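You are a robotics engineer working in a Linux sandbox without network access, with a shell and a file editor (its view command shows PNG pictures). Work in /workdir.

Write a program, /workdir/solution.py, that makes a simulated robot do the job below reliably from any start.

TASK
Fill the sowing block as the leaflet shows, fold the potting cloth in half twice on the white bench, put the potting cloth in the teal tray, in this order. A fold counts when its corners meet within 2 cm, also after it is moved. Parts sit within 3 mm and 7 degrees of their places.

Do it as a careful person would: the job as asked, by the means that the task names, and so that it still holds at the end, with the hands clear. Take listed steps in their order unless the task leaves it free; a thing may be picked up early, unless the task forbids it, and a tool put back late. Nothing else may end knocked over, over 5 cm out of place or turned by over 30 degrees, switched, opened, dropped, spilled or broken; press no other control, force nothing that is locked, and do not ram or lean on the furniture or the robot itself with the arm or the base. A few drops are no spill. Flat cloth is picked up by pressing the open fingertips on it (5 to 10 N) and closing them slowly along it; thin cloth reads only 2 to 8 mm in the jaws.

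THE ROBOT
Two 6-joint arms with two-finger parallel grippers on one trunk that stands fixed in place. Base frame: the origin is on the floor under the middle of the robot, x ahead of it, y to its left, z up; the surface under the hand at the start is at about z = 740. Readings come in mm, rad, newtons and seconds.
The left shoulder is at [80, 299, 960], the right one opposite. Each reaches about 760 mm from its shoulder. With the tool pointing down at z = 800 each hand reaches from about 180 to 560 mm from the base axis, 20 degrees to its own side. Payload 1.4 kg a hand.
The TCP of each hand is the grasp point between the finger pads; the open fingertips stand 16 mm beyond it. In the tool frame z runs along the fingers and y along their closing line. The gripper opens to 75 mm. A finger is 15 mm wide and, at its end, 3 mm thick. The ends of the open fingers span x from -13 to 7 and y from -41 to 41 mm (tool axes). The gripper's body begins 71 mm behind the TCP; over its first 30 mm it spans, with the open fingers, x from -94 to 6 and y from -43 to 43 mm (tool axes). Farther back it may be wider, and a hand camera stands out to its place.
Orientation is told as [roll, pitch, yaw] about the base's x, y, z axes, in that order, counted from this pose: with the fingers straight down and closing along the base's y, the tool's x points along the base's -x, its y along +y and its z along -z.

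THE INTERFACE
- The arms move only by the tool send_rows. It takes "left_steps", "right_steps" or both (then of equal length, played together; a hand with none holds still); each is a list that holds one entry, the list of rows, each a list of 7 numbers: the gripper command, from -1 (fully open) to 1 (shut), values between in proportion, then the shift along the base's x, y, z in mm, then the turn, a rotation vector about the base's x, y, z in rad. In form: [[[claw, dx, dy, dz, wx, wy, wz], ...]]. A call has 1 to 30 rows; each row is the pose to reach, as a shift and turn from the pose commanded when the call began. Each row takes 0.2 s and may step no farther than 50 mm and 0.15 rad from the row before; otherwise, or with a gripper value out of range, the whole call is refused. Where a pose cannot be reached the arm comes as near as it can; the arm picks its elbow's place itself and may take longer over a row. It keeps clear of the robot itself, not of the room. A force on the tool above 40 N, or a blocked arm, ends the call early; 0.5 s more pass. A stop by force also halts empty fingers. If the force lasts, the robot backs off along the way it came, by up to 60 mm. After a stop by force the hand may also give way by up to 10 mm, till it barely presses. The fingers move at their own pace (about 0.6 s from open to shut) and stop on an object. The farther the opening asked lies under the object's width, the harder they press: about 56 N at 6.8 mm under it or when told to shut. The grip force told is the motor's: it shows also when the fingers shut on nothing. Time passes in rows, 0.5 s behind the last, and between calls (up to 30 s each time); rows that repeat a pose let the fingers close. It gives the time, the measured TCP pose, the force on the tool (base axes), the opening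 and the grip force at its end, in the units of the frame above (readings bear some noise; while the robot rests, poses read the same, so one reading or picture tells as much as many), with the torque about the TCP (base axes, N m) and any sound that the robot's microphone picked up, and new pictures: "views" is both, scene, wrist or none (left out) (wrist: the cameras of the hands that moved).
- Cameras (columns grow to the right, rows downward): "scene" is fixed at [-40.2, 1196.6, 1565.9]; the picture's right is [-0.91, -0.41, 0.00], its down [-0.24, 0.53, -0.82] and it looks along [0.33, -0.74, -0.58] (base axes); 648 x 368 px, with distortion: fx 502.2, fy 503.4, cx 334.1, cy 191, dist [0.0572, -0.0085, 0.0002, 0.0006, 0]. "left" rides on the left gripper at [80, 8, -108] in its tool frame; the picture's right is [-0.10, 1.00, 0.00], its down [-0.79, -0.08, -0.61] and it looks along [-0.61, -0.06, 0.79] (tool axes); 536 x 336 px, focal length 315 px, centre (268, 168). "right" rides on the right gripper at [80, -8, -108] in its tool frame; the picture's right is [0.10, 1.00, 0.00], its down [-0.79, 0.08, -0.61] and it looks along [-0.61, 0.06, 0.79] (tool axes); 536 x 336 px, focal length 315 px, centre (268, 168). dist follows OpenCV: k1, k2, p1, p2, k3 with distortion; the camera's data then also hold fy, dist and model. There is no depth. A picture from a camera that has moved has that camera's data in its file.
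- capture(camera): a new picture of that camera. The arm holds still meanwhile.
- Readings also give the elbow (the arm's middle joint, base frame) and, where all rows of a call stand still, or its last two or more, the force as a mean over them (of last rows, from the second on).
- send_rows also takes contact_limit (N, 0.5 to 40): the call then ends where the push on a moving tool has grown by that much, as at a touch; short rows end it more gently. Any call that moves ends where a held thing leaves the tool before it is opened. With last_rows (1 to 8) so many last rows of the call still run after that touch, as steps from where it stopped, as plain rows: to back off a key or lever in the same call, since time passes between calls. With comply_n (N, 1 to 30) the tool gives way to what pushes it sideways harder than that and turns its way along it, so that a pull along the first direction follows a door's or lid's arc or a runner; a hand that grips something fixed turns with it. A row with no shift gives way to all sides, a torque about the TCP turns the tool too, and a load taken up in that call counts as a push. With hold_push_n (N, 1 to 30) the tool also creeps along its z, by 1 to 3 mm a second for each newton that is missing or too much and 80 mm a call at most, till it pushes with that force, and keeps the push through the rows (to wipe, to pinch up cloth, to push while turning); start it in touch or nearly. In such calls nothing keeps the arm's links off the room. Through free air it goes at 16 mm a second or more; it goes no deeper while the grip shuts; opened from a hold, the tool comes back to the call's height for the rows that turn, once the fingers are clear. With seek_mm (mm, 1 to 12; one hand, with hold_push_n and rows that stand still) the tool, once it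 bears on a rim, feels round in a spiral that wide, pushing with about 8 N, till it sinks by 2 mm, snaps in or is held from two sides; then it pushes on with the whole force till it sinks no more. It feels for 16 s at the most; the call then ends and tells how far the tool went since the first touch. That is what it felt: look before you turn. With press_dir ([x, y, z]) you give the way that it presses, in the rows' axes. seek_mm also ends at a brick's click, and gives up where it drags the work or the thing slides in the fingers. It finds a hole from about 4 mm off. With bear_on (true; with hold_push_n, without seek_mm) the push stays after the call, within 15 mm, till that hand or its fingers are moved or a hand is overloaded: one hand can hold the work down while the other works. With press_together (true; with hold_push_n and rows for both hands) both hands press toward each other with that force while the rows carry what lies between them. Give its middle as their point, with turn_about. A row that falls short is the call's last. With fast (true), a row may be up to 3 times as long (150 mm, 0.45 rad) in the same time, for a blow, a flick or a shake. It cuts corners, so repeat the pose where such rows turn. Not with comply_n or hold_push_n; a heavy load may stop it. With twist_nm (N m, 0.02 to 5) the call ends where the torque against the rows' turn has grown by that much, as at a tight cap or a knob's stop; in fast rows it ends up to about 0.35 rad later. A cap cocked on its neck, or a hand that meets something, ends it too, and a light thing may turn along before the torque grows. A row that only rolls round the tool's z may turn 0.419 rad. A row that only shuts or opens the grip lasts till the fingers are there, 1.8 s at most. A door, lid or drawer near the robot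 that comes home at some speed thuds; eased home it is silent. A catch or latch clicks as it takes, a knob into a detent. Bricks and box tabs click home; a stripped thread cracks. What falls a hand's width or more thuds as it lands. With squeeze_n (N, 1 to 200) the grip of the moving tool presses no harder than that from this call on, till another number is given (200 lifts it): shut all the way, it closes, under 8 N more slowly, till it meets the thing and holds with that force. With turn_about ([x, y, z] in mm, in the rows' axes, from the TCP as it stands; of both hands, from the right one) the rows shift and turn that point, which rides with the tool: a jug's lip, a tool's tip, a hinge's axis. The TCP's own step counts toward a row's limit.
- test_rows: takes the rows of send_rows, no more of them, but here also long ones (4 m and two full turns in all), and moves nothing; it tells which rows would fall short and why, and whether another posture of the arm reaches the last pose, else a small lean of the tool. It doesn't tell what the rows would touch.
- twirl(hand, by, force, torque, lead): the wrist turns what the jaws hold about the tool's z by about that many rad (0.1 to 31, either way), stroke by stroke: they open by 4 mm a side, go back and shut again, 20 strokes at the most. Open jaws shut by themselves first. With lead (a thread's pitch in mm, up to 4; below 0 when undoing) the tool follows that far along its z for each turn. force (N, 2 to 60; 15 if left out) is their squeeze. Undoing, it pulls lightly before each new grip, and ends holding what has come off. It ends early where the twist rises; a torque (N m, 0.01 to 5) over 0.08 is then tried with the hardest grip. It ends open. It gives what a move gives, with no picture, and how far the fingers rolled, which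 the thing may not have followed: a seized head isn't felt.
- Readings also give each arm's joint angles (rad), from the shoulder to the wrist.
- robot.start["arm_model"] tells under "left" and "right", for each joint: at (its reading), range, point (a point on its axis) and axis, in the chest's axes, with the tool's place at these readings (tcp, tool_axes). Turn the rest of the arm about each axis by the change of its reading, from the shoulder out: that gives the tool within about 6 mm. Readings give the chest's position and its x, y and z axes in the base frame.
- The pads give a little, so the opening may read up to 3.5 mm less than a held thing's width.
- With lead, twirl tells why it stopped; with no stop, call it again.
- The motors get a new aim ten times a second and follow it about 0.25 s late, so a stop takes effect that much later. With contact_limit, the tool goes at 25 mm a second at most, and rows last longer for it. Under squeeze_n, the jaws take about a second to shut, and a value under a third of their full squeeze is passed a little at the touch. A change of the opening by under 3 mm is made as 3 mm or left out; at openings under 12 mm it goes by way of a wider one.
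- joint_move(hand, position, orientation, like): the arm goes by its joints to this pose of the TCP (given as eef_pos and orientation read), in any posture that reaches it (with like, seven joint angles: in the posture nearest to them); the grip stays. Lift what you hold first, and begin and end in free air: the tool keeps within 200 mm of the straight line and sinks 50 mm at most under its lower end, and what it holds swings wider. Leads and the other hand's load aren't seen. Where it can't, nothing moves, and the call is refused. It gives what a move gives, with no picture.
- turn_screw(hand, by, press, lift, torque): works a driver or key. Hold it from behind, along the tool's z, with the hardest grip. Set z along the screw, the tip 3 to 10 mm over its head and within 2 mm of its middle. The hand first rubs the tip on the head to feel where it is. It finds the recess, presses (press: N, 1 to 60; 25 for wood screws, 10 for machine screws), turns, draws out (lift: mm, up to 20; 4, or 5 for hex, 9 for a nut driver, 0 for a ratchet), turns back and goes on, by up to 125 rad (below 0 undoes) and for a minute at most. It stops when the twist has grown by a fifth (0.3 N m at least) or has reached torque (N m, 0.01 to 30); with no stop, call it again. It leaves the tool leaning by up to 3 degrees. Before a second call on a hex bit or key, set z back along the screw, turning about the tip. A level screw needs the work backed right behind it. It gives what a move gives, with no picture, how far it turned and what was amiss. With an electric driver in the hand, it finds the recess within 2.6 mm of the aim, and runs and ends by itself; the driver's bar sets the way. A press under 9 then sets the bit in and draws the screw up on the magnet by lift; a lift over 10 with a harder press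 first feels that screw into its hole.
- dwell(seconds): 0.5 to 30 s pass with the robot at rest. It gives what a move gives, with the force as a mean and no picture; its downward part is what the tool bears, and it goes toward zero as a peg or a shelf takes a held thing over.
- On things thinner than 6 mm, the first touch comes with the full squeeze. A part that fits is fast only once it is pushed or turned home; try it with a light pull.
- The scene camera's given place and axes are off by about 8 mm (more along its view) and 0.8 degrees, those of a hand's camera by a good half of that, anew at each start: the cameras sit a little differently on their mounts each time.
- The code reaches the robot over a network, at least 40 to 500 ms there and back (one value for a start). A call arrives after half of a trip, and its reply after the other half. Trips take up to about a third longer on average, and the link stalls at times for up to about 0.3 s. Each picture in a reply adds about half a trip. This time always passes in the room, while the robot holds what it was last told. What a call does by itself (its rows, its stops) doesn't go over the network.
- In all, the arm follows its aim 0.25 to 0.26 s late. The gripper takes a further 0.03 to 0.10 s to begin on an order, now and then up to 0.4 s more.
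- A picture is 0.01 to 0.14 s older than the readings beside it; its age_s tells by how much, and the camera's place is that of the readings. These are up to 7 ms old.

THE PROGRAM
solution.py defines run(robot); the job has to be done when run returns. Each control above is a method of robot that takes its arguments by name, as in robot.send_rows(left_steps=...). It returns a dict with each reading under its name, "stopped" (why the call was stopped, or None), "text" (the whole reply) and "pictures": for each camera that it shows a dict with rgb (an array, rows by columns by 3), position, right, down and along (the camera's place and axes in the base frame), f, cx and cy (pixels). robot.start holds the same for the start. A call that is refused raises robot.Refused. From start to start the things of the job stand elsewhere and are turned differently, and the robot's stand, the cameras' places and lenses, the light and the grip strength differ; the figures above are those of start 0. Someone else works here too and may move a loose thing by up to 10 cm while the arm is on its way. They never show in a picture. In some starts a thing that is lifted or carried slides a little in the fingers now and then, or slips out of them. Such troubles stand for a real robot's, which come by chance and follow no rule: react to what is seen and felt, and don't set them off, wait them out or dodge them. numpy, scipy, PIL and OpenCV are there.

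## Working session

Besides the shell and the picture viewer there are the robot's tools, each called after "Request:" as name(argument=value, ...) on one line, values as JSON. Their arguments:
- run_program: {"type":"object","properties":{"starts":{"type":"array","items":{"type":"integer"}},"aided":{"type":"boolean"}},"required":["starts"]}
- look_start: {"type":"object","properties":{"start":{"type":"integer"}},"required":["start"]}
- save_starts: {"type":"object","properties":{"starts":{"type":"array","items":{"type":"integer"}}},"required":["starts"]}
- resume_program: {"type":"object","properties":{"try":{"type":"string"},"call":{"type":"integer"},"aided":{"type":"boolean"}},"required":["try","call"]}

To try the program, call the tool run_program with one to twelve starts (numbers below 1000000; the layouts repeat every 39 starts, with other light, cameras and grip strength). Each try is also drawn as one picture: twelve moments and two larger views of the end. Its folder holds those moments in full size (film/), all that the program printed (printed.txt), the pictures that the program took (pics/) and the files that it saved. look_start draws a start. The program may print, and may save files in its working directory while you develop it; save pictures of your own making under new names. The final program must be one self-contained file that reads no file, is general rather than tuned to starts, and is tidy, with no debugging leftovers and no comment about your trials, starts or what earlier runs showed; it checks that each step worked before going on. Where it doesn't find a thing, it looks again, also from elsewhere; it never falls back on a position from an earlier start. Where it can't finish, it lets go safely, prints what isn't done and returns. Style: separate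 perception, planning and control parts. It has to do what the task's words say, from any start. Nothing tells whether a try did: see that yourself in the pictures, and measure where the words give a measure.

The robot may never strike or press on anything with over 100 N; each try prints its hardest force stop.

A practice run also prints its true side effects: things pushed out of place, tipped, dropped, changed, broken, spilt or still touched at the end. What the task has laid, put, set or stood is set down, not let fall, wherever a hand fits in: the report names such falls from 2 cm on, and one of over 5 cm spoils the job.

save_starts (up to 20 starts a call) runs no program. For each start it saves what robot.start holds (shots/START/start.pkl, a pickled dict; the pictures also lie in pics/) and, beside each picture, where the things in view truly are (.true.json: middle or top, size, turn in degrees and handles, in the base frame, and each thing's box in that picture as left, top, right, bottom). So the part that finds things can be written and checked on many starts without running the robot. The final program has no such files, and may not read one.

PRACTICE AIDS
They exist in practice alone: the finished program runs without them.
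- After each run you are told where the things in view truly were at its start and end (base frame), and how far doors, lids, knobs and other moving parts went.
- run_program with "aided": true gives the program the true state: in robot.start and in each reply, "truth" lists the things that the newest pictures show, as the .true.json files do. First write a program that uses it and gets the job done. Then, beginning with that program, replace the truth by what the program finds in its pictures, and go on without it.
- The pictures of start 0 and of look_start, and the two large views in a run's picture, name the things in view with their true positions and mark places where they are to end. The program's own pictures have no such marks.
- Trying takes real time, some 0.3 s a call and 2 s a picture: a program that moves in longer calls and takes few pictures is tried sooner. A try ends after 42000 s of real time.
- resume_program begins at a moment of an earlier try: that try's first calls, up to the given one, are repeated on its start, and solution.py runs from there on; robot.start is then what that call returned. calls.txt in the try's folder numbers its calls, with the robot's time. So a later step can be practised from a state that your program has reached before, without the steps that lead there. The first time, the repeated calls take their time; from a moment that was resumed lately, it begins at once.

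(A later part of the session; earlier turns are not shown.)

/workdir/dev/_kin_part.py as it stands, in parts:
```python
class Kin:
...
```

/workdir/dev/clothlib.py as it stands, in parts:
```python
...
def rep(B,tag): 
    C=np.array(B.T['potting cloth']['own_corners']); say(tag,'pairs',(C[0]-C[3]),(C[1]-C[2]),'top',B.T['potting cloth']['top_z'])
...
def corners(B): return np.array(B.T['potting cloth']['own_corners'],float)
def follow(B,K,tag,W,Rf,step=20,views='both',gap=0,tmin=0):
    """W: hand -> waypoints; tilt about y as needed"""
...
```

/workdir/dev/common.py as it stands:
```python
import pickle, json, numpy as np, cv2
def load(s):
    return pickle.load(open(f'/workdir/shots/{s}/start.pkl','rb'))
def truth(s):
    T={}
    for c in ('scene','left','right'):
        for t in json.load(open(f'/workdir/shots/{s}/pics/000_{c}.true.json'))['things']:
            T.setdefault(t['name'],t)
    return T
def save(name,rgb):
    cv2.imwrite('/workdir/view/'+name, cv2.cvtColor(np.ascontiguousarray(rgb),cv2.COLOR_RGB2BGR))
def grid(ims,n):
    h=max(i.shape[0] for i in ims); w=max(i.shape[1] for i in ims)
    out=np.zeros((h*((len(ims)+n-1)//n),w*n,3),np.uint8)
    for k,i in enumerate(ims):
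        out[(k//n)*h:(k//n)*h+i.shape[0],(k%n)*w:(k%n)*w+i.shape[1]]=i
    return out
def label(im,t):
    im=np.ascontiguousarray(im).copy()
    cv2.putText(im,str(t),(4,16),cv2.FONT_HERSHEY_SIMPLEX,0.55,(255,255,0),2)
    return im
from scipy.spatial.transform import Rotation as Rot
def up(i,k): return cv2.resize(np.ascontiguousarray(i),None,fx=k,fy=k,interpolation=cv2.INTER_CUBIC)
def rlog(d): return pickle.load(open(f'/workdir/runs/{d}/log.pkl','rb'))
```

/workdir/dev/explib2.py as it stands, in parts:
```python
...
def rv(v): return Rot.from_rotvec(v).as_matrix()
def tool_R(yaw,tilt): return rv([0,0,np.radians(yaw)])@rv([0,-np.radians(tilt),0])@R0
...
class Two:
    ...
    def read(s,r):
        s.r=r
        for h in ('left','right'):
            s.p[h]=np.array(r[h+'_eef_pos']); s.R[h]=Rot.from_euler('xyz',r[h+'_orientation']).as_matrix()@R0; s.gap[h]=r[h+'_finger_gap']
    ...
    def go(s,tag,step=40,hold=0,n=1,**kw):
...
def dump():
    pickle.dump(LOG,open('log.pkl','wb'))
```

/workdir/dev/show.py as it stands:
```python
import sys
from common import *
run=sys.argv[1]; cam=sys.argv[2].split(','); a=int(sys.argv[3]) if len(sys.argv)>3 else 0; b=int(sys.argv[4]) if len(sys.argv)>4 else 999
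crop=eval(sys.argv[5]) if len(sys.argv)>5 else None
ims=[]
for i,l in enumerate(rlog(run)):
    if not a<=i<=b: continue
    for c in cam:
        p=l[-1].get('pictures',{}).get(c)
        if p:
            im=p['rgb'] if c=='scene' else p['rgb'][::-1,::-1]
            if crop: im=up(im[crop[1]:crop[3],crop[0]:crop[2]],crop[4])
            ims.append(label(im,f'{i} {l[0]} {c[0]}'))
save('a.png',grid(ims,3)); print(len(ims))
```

Request:
run_program(starts=[5], aided=true)

```text
start 5: the program ran to its end; ended at 217 s after 100 calls; force stops 0; side effects: none; picture: runs/009_start5/film.png
truly, at the start (base frame, mm): sowing block middle [552.0, 247.0, 754.0], turned -92.0 degrees; red seed tube middle [434.0, 128.0, 769.0], turned 61.0 degrees; yellow seed tube middle [655.0, 185.0, 769.0], turned 112.0 degrees; blue seed tube middle [374.0, 401.0, 769.0], turned 175.0 degrees; green seed tube middle [414.0, 239.0, 769.0], turned 2.0 degrees; purple seed tube middle [431.0, 354.0, 769.0], turned 33.0 degrees; soil tamper middle [368.0, 122.0, 775.0], turned 123.0 degrees; dust blower middle [323.0, 227.0, 782.0], turned -148.0 degrees; leaf brush middle [313.0, 382.0, 781.0], turned 122.0 degrees; dropper bottle middle [304.0, 125.0, 780.0], turned -137.0 degrees; seedling dibber middle [524.0, 418.0, 784.0], turned -65.0 degrees; potting cloth middle [533.0, -92.0, 741.0], its own corners [[353.0, 71.0, 742.0], [362.0, -252.0, 741.0], [705.0, -248.0, 741.0], [695.0, 75.0, 741.0]], 100% lying open; white bench top [598.0, -50.0, 740.0], turned -90.0 degrees; teal tray top [561.0, -403.0, 744.0], turned -100.0 degrees
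truly, at the end (base frame, mm): sowing block middle [552.0, 247.0, 754.0], turned -92.0 degrees; red seed tube middle [434.0, 128.0, 769.0], turned 61.0 degrees; yellow seed tube middle [655.0, 185.0, 769.0], turned 112.0 degrees; blue seed tube middle [374.0, 401.0, 769.0], turned 175.0 degrees; green seed tube middle [414.0, 239.0, 769.0], turned 2.0 degrees; purple seed tube middle [431.0, 354.0, 769.0], turned 33.0 degrees; soil tamper middle [368.0, 122.0, 775.0], turned 123.0 degrees; dust blower middle [323.0, 227.0, 782.0], turned -148.0 degrees; leaf brush middle [313.0, 382.0, 781.0], turned 122.0 degrees; dropper bottle middle [304.0, 125.0, 780.0], turned -137.0 degrees; seedling dibber middle [524.0, 418.0, 784.0], turned -65.0 degrees; potting cloth middle [486.0, -95.0, 743.0], its own corners [[309.0, 51.0, 742.0], [306.0, -175.0, 741.0], [631.0, -268.0, 741.0], [649.0, 52.0, 741.0]], 89% lying open; white bench top [598.0, -50.0, 740.0], turned -90.0 degrees; teal tray top [561.0, -403.0, 744.0], turned -100.0 degrees; teal tray middle [561.0, -403.0, 752.0], turned -100.0 degrees
(36, 18, 10, 0, 1) F [0.3, 0.3, 9.4] M [-0.05, 0.07, -0.04] o [0.005, -0.003, 0.003] gap 2.0 2.0 top 785.0
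(36, 18, 10, 0, 0) F [-2.2, -0.1, 8.4] M [-0.08, -0.06, 0.01] o [0.003, -0.005, 0.0] gap 2.0 2.0 top 788.0
(24, 18, 10, 0, 0) F [-2.0, -0.3, 7.9] M [0.02, -0.01, -0.02] o [0.002, -0.002, 0.003] gap 4.3 1.9 top 786.0
(16, 18, 8, 0, 0) F [-0.4, 0.4, 7.8] M [-0.06, 0.03, -0.02] o [0.002, -0.012, 0.002] gap 5.4 1.9 top 799.0
(50, 18, 12, 0, 0) F [-4.1, -1.0, 12.8] M [-0.25, 0.06, -0.04] o [-0.002, -0.016, 0.0] gap 2.3 2.2 top 781.0
(36, 8, 10, 0, 0) F [-0.9, -1.2, 6.0] M [0.1, -0.05, 0.02] o [0.0, -0.008, 0.002] gap 2.0 2.0 top 780.0
(36, 30, 10, 0, 0) F [-3.6, -2.5, 15.4] M [0.1, -0.07, -0.02] o [0.016, -0.002, 0.002] gap 2.1 2.1 top 783.0
(36, 18, 3, 0, 0) F [-0.4, 0.1, 9.2] M [0.22, -0.06, 0.01] o [0.012, -0.002, 0.007] gap 2.4 2.3 top 783.0
(36, 18, 10, 2, 0) F [-2.1, -1.8, 12.4] M [0.06, -0.04, -0.02] o [0.038, -0.009, 0.005] gap 2.4 2.4 top 792.0
(36, 18, 10, -2, 0) F [-1.0, -1.3, 10.8] M [0.17, 0.0, 0.02] o [-0.033, -0.003, 0.007] gap 4.4 2.0 top 786.0
(36, 18, 10, 4, 0) F [-2.1, -1.2, 12.3] M [-0.21, 0.01, 0.03] o [0.068, -0.007, 0.002] gap 2.2 2.1 top 783.0
(36, 18, 10, -4, 0) F [-1.9, -1.5, 11.3] M [0.16, -0.05, -0.02] o [-0.068, -0.012, 0.004] gap 0.0 0.0 top 771.0
(24, 18, 10, 3, 0) F [-1.8, -2.5, 11.9] M [-0.08, -0.11, 0.0] o [0.052, -0.007, 0.003] gap 10.6 1.2 top 773.0
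(24, 18, 10, -3, 0) F [-2.9, -2.6, 12.3] M [0.1, -0.01, -0.05] o [-0.047, -0.014, 0.005] gap 0.0 0.0 top 771.0
```

```bash
cd /workdir/dev
cat >> clothlib.py <<'EOF'
def pinch(B,h,g,R,gap,mv,press=18,z0=757):
    for k,t in enumerate((0,2,-2,4,-4)):
        Rt=rv(R[:,0]*np.radians(t))@R
        B.go('near',**{h:([*g,z0+15],Rt,gap)},step=30,hold=1)
        B.go('press',**{h:([*g,z0-press],N,N)},step=10,hold=1)
        B.go('pinch',**{h:([*(g+mv),z0-press],N,0)},n=3,hold=3)
        B.go('ease',**{h:([*(g+mv),z0+3],N,0)},step=10,hold=0)
        if B.gap[h]>0.7: return True
        B.go('up',**{h:([*g,z0+15],N,gap)})
def fold1b(B,K,xf,gap=20,side=15,edge=8,zend=772,short=18):
    C=corners(B)[:,:2]
    near={'left':C[0],'right':C[1]}
    ey=(C[0]-C[1])/np.linalg.norm(C[0]-C[1]); ex=np.array([ey[1],-ey[0]]); ang=np.degrees(np.arctan2(ex[1],ex[0]))
    sg={'left':1,'right':-1}; G={};Rf={}
    for h in sg: G[h]=near[h]+ex*(edge+gap/2)-ey*sg[h]*side; Rf[h]=tool_R(ang-90*sg[h],0)
    mv=ex*gap/2
    B.go('up',**{h:([300,200*sg[h],950],N,gap) for h in sg})
    B.go('above',**{h:([*G[h],900],Rf[h],N) for h in sg})
    for h in sg: pinch(B,h,G[h],Rf[h],gap,mv*1.3)
    at=lambda x,z:{h:[*(G[h]+ex*(x-G['left'][0]/2-G['right'][0]/2)),z] for h in sg}
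    way=lambda *pts:{h:[at(*p)[h] for p in pts] for h in sg}
    x0=G['left'][0]+10
    follow(B,K,'drag',way((x0,790),(xf-60,900)),Rf)
    follow(B,K,'apex',way((xf+20,905)),Rf)
    C=corners(B)[:,:2]; bot={'left':C[3],'right':C[2]}
    end={h:bot[h]-ex*short-ey*sg[h]*side for h in sg}
    W={h:[] for h in sg}
    for h in sg:
        a=B.cp[h]
        for s,z in ((.25,890),(.5,862),(.8,815),(1,zend)): W[h].append([*(a[:2]+(end[h]-a[:2])*s),z])
    follow(B,K,'top',W,Rf)
    B.go('open',**{h:([*(B.cp[h][:2]+mv*1.5),zend+6],N,gap) for h in sg},n=2,hold=1,views='both'); rep(B,'opened')
    follow(B,K,'off',{h:[B.cp[h]+[10,0,25],B.cp[h]+[-40,0,120]] for h in sg},Rf,gap=gap); rep(B,'fold1')
EOF
cat > e4.py <<'EOF'
def run(robot):
    B=Two(robot); K={h:Kin(robot.start,h) for h in ('left','right')}
    fold1b(B,K,380)
    dump()
EOF
cat explib2.py _kin_part.py clothlib.py e4.py > ../solution.py
python3 - <<'EOF'
import re
s=open('show.py').read().replace("save('a.png',grid(ims,3))","g=grid(ims,3 if len(ims)<10 else 4); k=min(1,1500/g.shape[1]); save('a.png',cv2.resize(g,None,fx=k,fy=k,interpolation=cv2.INTER_AREA))")
open('show.py','w').write(s)
EOF
```

```text
(no output)
```

Request:
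run_program(starts=[5], aided=true)

```text
start 5: the program ran to its end; ended at 103 s after 56 calls; force stops 0; side effects: none; picture: runs/010_start5/film.png
truly, at the start (base frame, mm): sowing block middle [552.0, 247.0, 754.0], turned -92.0 degrees; red seed tube middle [434.0, 128.0, 769.0], turned 61.0 degrees; yellow seed tube middle [655.0, 185.0, 769.0], turned 112.0 degrees; blue seed tube middle [374.0, 401.0, 769.0], turned 175.0 degrees; green seed tube middle [414.0, 239.0, 769.0], turned 2.0 degrees; purple seed tube middle [431.0, 354.0, 769.0], turned 33.0 degrees; soil tamper middle [368.0, 122.0, 775.0], turned 123.0 degrees; dust blower middle [323.0, 227.0, 782.0], turned -148.0 degrees; leaf brush middle [313.0, 382.0, 781.0], turned 122.0 degrees; dropper bottle middle [304.0, 125.0, 780.0], turned -137.0 degrees; seedling dibber middle [524.0, 418.0, 784.0], turned -65.0 degrees; potting cloth middle [533.0, -92.0, 741.0], its own corners [[353.0, 71.0, 742.0], [362.0, -252.0, 741.0], [705.0, -248.0, 741.0], [695.0, 75.0, 741.0]], 100% lying open; white bench top [598.0, -50.0, 740.0], turned -90.0 degrees; teal tray top [561.0, -403.0, 744.0], turned -100.0 degrees
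truly, at the end (base frame, mm): sowing block middle [552.0, 247.0, 754.0], turned -92.0 degrees; red seed tube middle [434.0, 128.0, 769.0], turned 61.0 degrees; yellow seed tube middle [655.0, 185.0, 769.0], turned 112.0 degrees; green seed tube middle [414.0, 239.0, 769.0], turned 2.0 degrees; soil tamper middle [368.0, 122.0, 775.0], turned 123.0 degrees; dropper bottle middle [304.0, 125.0, 780.0], turned -137.0 degrees; potting cloth middle [530.0, -89.0, 741.0], its own corners [[360.0, 71.0, 742.0], [358.0, -245.0, 741.0], [701.0, -247.0, 741.0], [691.0, 77.0, 741.0]], 100% lying open; white bench top [598.0, -50.0, 740.0], turned -90.0 degrees; teal tray top [561.0, -403.0, 744.0], turned -100.0 degrees; sowing leaflet middle [808.0, 212.0, 873.0], turned -86.0 degrees; teal tray middle [561.0, -403.0, 752.0], turned -100.0 degrees; potted blunt-leaved haworthia middle [878.0, -390.0, 778.0], turned -95.0 degrees; potted olive haworthia middle [863.0, -485.0, 787.0], turned -88.0 degrees; potted sparse haworthia middle [878.0, -580.0, 782.0], turned -81.0 degrees
```

```bash
cd /workdir/dev; R=$(ls ../runs | tail -1); grep -E "ease|cloth|pairs|top|reach" ../runs/$R/log.txt | cut -c1-150; python3 show.py $R left,right 5 41
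```

```text
6 ease left t 12.8 p [383.1  57.6 759.4] err [-1.3  0.7 -0.6] F [0.6, -1.6, -0.6] gap 0.0 36.8 None []
11 ease left t 20.4 p [383.2  57.2 758.9] err [-1.2  0.3 -1.1] F [-2.5, 0.7, -0.1] gap 0.0 41.4 None []
16 ease left t 28.0 p [380.6  56.9 759. ] err [-3.8  0.  -1. ] F [0.1, -1.4, 1.0] gap 0.0 41.3 None []
21 ease left t 35.6 p [379.5  56.4 759.2] err [-4.9 -0.5 -0.8] F [3.5, -2.9, -2.2] gap 0.0 41.1 None []
26 ease left t 43.0 p [380.5  57.  759.4] err [-3.9  0.1 -0.6] F [-0.3, -0.5, 1.2] gap 0.8 0.4 None []
30 ease right t 50.2 p [ 389.  -236.4  758.3] err [-3.6 -0.3 -1.7] F [0.7, 0.7, -0.1] gap 0.0 23.2 stopped in row 3 (right hand): the held thing left 
35 ease right t 57.8 p [ 387.7 -236.6  757.9] err [-4.9 -0.5 -2.1] F [1.0, 0.9, -1.7] gap 0.0 41.1 None []
40 ease right t 65.4 p [ 390.7 -236.8  757.9] err [-1.9 -0.7 -2.1] F [1.0, 0.5, -0.8] gap 0.0 41.7 None []
45 ease right t 73.0 p [ 389.3 -236.3  758.2] err [-3.3 -0.2 -1.8] F [1.1, 1.3, 0.0] gap 0.0 41.3 None []
50 ease right t 80.8 p [ 390.6 -235.9  757.9] err [-2.   0.2 -2.1] F [0.5, -0.6, -0.7] gap 0.0 34.8 None []
      cloth [[360, 71, 742], [358, -245, 741], [701, -247, 741], [691, 77, 741]] 748.0 1.0
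      cloth [[360, 71, 742], [358, -245, 741], [701, -247, 741], [691, 77, 741]] 748.0 1.0
54 top left t 94.1 p [668.9  59.  772.1] err [-4.5 -2.5  0.1] F [6.7, -4.7, -2.3] gap 0.8 0.0 None []
54 top right t 94.1 p [ 683.3 -231.5  774.8] err [0.7 1.  2.8] F [-1.1, 0.5, 1.7] gap 0.0 41.3 None []
      cloth [[360, 71, 742], [358, -245, 741], [701, -247, 741], [691, 77, 741]] 748.0 1.0
      cloth [[360, 71, 742], [358, -245, 741], [701, -247, 741], [691, 77, 741]] 748.0 1.0
opened pairs [-331.   -6.    1.] [-343.    2.    0.] top 748.0
      cloth [[360, 71, 742], [358, -245, 741], [701, -247, 741], [691, 77, 741]] 748.0 1.0
fold1 pairs [-331.   -6.    1.] [-343.    2.    0.] top 748.0Traceback (most recent call last):
  File "/workdir/dev/show.py", line 14, in <module>
    g=grid(ims,3 if len(ims)<10 else 4); k=min(1,1500/g.shape[1]); save('a.png',cv2.resize(g,None,fx=k,fy=k,interpolation=cv2.INTER_AREA)); print(len(ims))
  File "/workdir/dev/common.py", line 13, in grid
    h=max(i.shape[0] for i in ims); w=max(i.shape[1] for i in ims)
ValueError: max() iterable argument is empty
```

View /workdir/view/a.png

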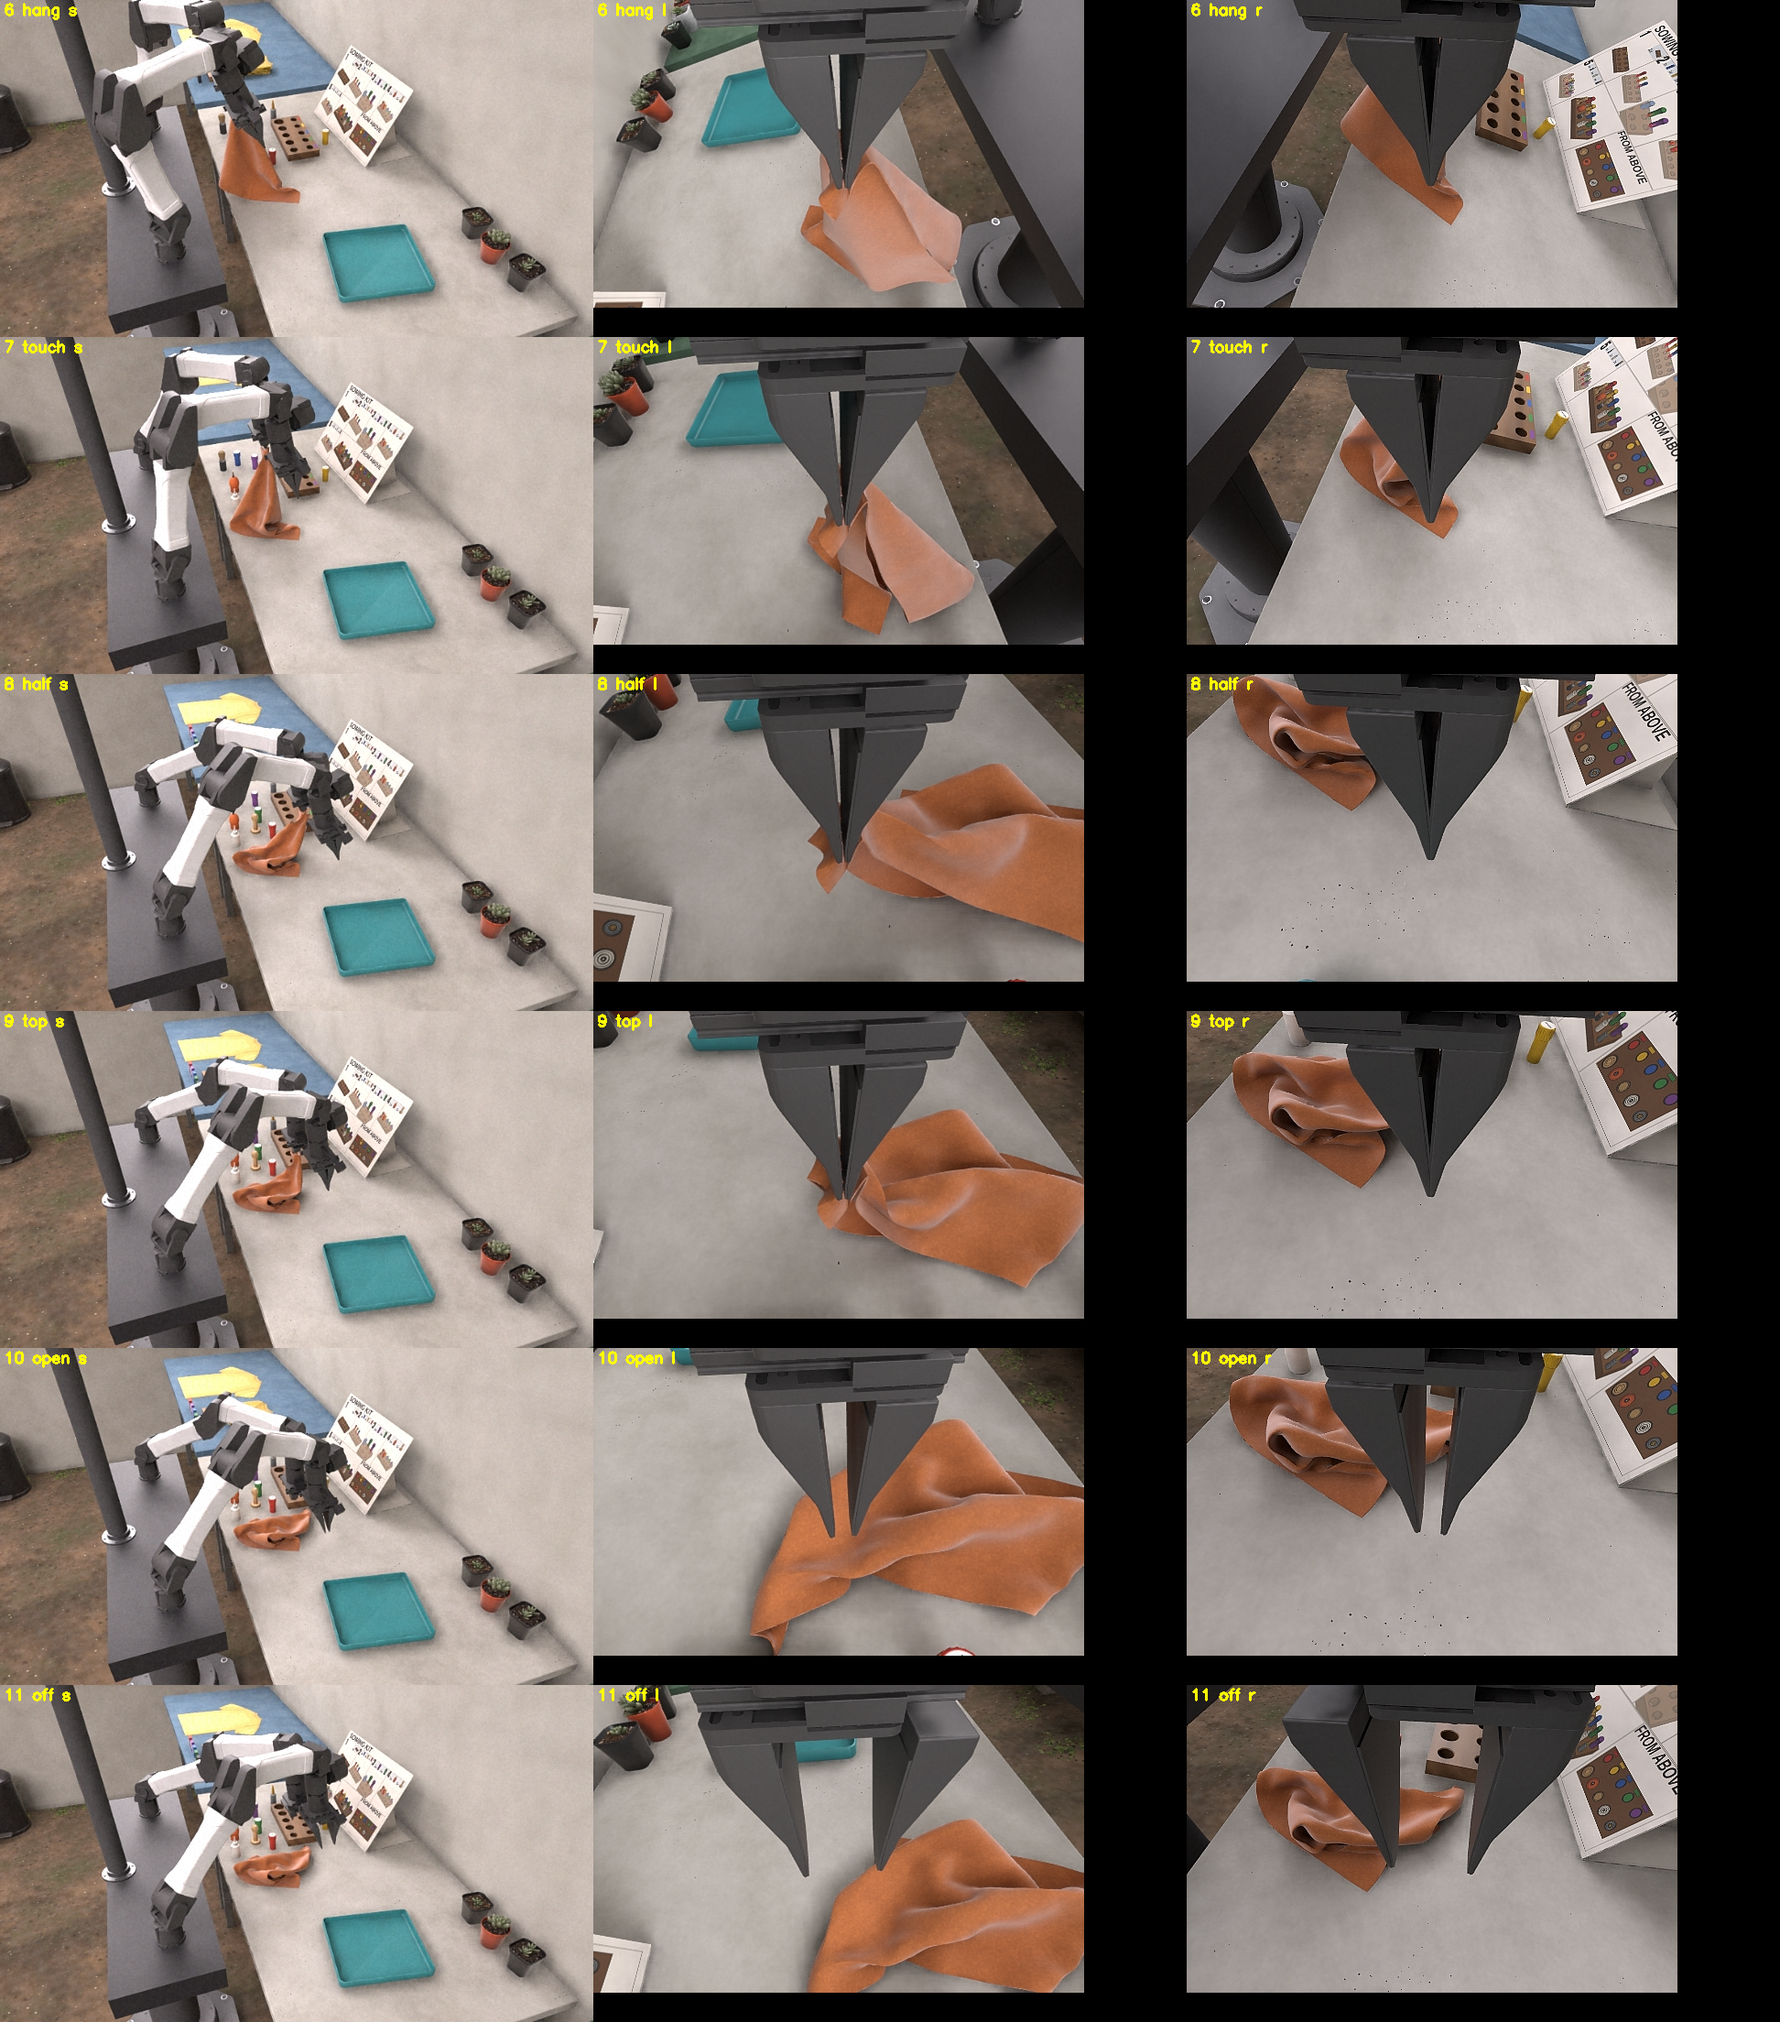

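```bash
cd /workdir/dev; rm ../view/a.png; python3 -c "
from common import *
R0=np.diag([-1.,1,-1])
for run,h,idx in (('010_start5','left',range(3,17)),('010_start5','right',range(27,36)),('007_start5','right',(3,4,5)),('008_start5','right',(3,4,5))):
  L=rlog(run)
  for i in idx:
    t,r=L[i]
    if t in ('ease','up'): continue
    R=Rot.from_euler('xyz',r[h+'_orientation']).as_matrix()@R0
    print(run,i,t,h,r['time_s'],r[h+'_eef_pos'],'lean',np.degrees(R[:2,2]).round(1),r[h+'_contact_force'],r[h+'_moment'],r[h+'_finger_gap'])
"
```

```text
010_start5 3 near left 7.7 [372.9, 54.1, 775.2] lean [0.1 0.2] [0.1, 0.4, 0.1] [-0.01, -0.04, 0.03] 20.0
010_start5 4 press left 9.5 [373.0, 54.2, 757.5] lean [0.3 0.2] [-0.3, 0.1, 7.7] [-0.07, -0.02, 0.0] 19.9
010_start5 5 pinch left 11.4 [381.8, 54.5, 757.2] lean [0.1 0.2] [-3.1, -0.7, 6.8] [0.02, 0.02, -0.02] 0.0
010_start5 8 near left 15.3 [372.2, 57.3, 773.5] lean [-1.6 -0. ] [-1.9, 1.3, 1.1] [0.05, 0.0, 0.02] 20.0
010_start5 9 press left 17.1 [373.3, 55.5, 757.4] lean [-1.4 -0.2] [-2.3, 0.2, 7.6] [-0.04, -0.02, 0.02] 19.8
010_start5 10 pinch left 19.0 [383.8, 55.9, 756.8] lean [-1.8  0.2] [-1.8, 0.3, 7.0] [0.03, -0.04, -0.02] 0.0
010_start5 13 near left 23.0 [370.3, 57.4, 769.7] lean [1.7 0.2] [0.2, -1.0, -0.7] [0.01, -0.02, 0.02] 20.0
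010_start5 14 press left 24.7 [373.3, 55.1, 757.3] lean [ 2.4 -0.3] [-3.3, 1.0, 8.4] [-0.09, 0.08, -0.01] 20.0
010_start5 15 pinch left 26.7 [379.1, 56.2, 757.2] lean [1.8 0.7] [-2.5, -0.8, 7.8] [0.07, 0.07, 0.03] 0.0
010_start5 27 near right 44.9 [380.3, -234.5, 774.9] lean [0.3 0.2] [-0.1, -0.5, 0.1] [-0.03, 0.02, 0.0] 20.0
010_start5 28 press right 46.6 [380.7, -235.3, 756.0] lean [0.3 0. ] [-3.2, 0.5, 11.7] [0.04, 0.05, 0.05] 20.0
010_start5 29 pinch right 48.6 [388.5, -236.5, 756.0] lean [-1.  -0.9] [-3.6, 1.1, 11.3] [0.07, 0.01, -0.02] 0.0
010_start5 32 near right 52.8 [377.4, -236.5, 770.6] lean [ 1.5 -0.1] [0.2, -0.4, -0.2] [-0.02, 0.03, -0.01] 20.0
010_start5 33 press right 54.5 [380.9, -236.5, 756.5] lean [ 2.3 -0.3] [-4.2, 0.2, 12.4] [0.13, 0.14, 0.02] 20.2
010_start5 34 pinch right 56.5 [387.2, -238.1, 755.9] lean [ 1.2 -1.3] [-5.1, 0.5, 13.7] [0.17, 0.03, -0.02] 0.0
007_start5 3 near right 7.8 [389.2, -225.2, 771.1] lean [0.4 0.1] [0.4, -0.5, 1.5] [-0.04, 0.03, 0.0] 36.0
007_start5 4 press right 9.8 [390.0, -226.0, 756.1] lean [0.4 0. ] [-1.6, 0.8, 11.1] [0.09, 0.2, -0.03] 36.1
007_start5 5 pinch right 13.2 [401.5, -225.3, 756.3] lean [-1.1 -0.9] [-4.2, 0.8, 10.9] [0.08, -0.01, 0.04] 1.4
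008_start5 3 near right 7.7 [389.4, -224.8, 771.1] lean [0.5 0.1] [0.6, -0.4, 1.8] [-0.04, 0.04, -0.01] 36.0
008_start5 4 press right 9.7 [389.6, -226.5, 756.1] lean [ 0.3 -0.1] [-2.9, 0.1, 12.9] [0.09, 0.17, -0.01] 36.1
008_start5 5 pinch right 12.8 [401.8, -227.7, 755.9] lean [-0.9 -1.5] [-3.2, 1.3, 10.9] [0.01, 0.02, 0.0] 0.0
```

```bash
cd /workdir; ls; ls dev runs; wc -l dev/*.py; cat dev/common.py dev/kin.py
```

```text
dev
pics
runs
shots
solution.py
start0
view
dev:
_kin_part.py
calib.pkl
clothlib.py
common.py
e1.py
e2.py
e3.py
e4.py
e5.py
errmodel.py
explib.py
explib2.py
fitblock.py
kin.py
show.py

runs:
003_start3
004_start8
005_start18
005_start24
005_start9
006_start5
007_start5
008_start5
009_start5
010_start5
   26 dev/_kin_part.py
  112 dev/clothlib.py
   24 dev/common.py
   21 dev/e1.py
   24 dev/e2.py
   18 dev/e3.py
    4 dev/e4.py
   18 dev/e5.py
   30 dev/errmodel.py
   25 dev/explib.py
   44 dev/explib2.py
   88 dev/fitblock.py
   31 dev/kin.py
   14 dev/show.py
  479 total
import pickle, json, numpy as np, cv2
def load(s):
    return pickle.load(open(f'/workdir/shots/{s}/start.pkl','rb'))
def truth(s):
    T={}
    for c in ('scene','left','right'):
        for t in json.load(open(f'/workdir/shots/{s}/pics/000_{c}.true.json'))['things']:
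            T.setdefault(t['name'],t)
    return T
def save(name,rgb):
    cv2.imwrite('/workdir/view/'+name, cv2.cvtColor(np.ascontiguousarray(rgb),cv2.COLOR_RGB2BGR))
def grid(ims,n):
    h=max(i.shape[0] for i in ims); w=max(i.shape[1] for i in ims)
    out=np.zeros((h*((len(ims)+n-1)//n),w*n,3),np.uint8)
    for k,i in enumerate(ims):
        out[(k//n)*h:(k//n)*h+i.shape[0],(k%n)*w:(k%n)*w+i.shape[1]]=i
    return out
def label(im,t):
    im=np.ascontiguousarray(im).copy()
    cv2.putText(im,str(t),(4,16),cv2.FONT_HERSHEY_SIMPLEX,0.55,(255,255,0),2)
    return im
from scipy.spatial.transform import Rotation as Rot
def up(i,k): return cv2.resize(np.ascontiguousarray(i),None,fx=k,fy=k,interpolation=cv2.INTER_CUBIC)
def rlog(d): return pickle.load(open(f'/workdir/runs/{d}/log.pkl','rb'))
import numpy as np
from scipy.spatial.transform import Rotation as Rot
R0=np.diag([-1.,1.,-1.])
def rv(v): return Rot.from_rotvec(v).as_matrix()
def tool_R(yaw,tilt): return rv([0,0,yaw])@rv([0,-tilt,0])@R0
class Kin:
    def __init__(s,start,side):
        m=start['arm_model'][side]; k=[0,1,3,4,5,6]
        C=np.array(start['chest axes']).T; c=np.array(start['chest position'])
        s.at=np.array(m['at'])[k]; s.rng=np.array(m['range'])[k]
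        s.pt=np.array(m['point'])[k]@C.T+c; s.ax=np.array(m['axis'])[k]@C.T
        s.ax/=np.linalg.norm(s.ax,axis=1)[:,None]
        s.tcp=C@np.array(m['tcp'])+c; s.R=C@np.array(m['tool_axes']).T
    def fk(s,q):
        R=np.eye(3); t=np.zeros(3); ax=[];pt=[]
        for i in range(6):
            ax.append(R@s.ax[i]); pt.append(R@s.pt[i]+t)
            Ri=rv(s.ax[i]*(q[i]-s.at[i])); t=t+R@(s.pt[i]-Ri@s.pt[i]); R=R@Ri
        p=R@s.tcp+t; ax=np.array(ax); pt=np.array(pt)
        J=np.vstack([np.cross(ax,p-pt).T,ax.T])
        return p,R@s.R,J
    def ik(s,p,R,q=None,n=60):
        q=s.at.copy() if q is None else q.copy()
        W=np.array([1,1,1,200,200,200.])
        for _ in range(n):
            pp,RR,J=s.fk(q); e=np.r_[p-pp,Rot.from_matrix(R@RR.T).as_rotvec()]*W
            if np.linalg.norm(e)<0.05: break
            J=J*W[:,None]
            d=np.linalg.solve(J.T@J+100*np.eye(6),J.T@e); d*=min(1,0.4/np.abs(d).max())
            q=np.clip(q+d,s.rng[:,0],s.rng[:,1]); q[2]=max(q[2],0.26)
        return q,np.linalg.norm(e)
```

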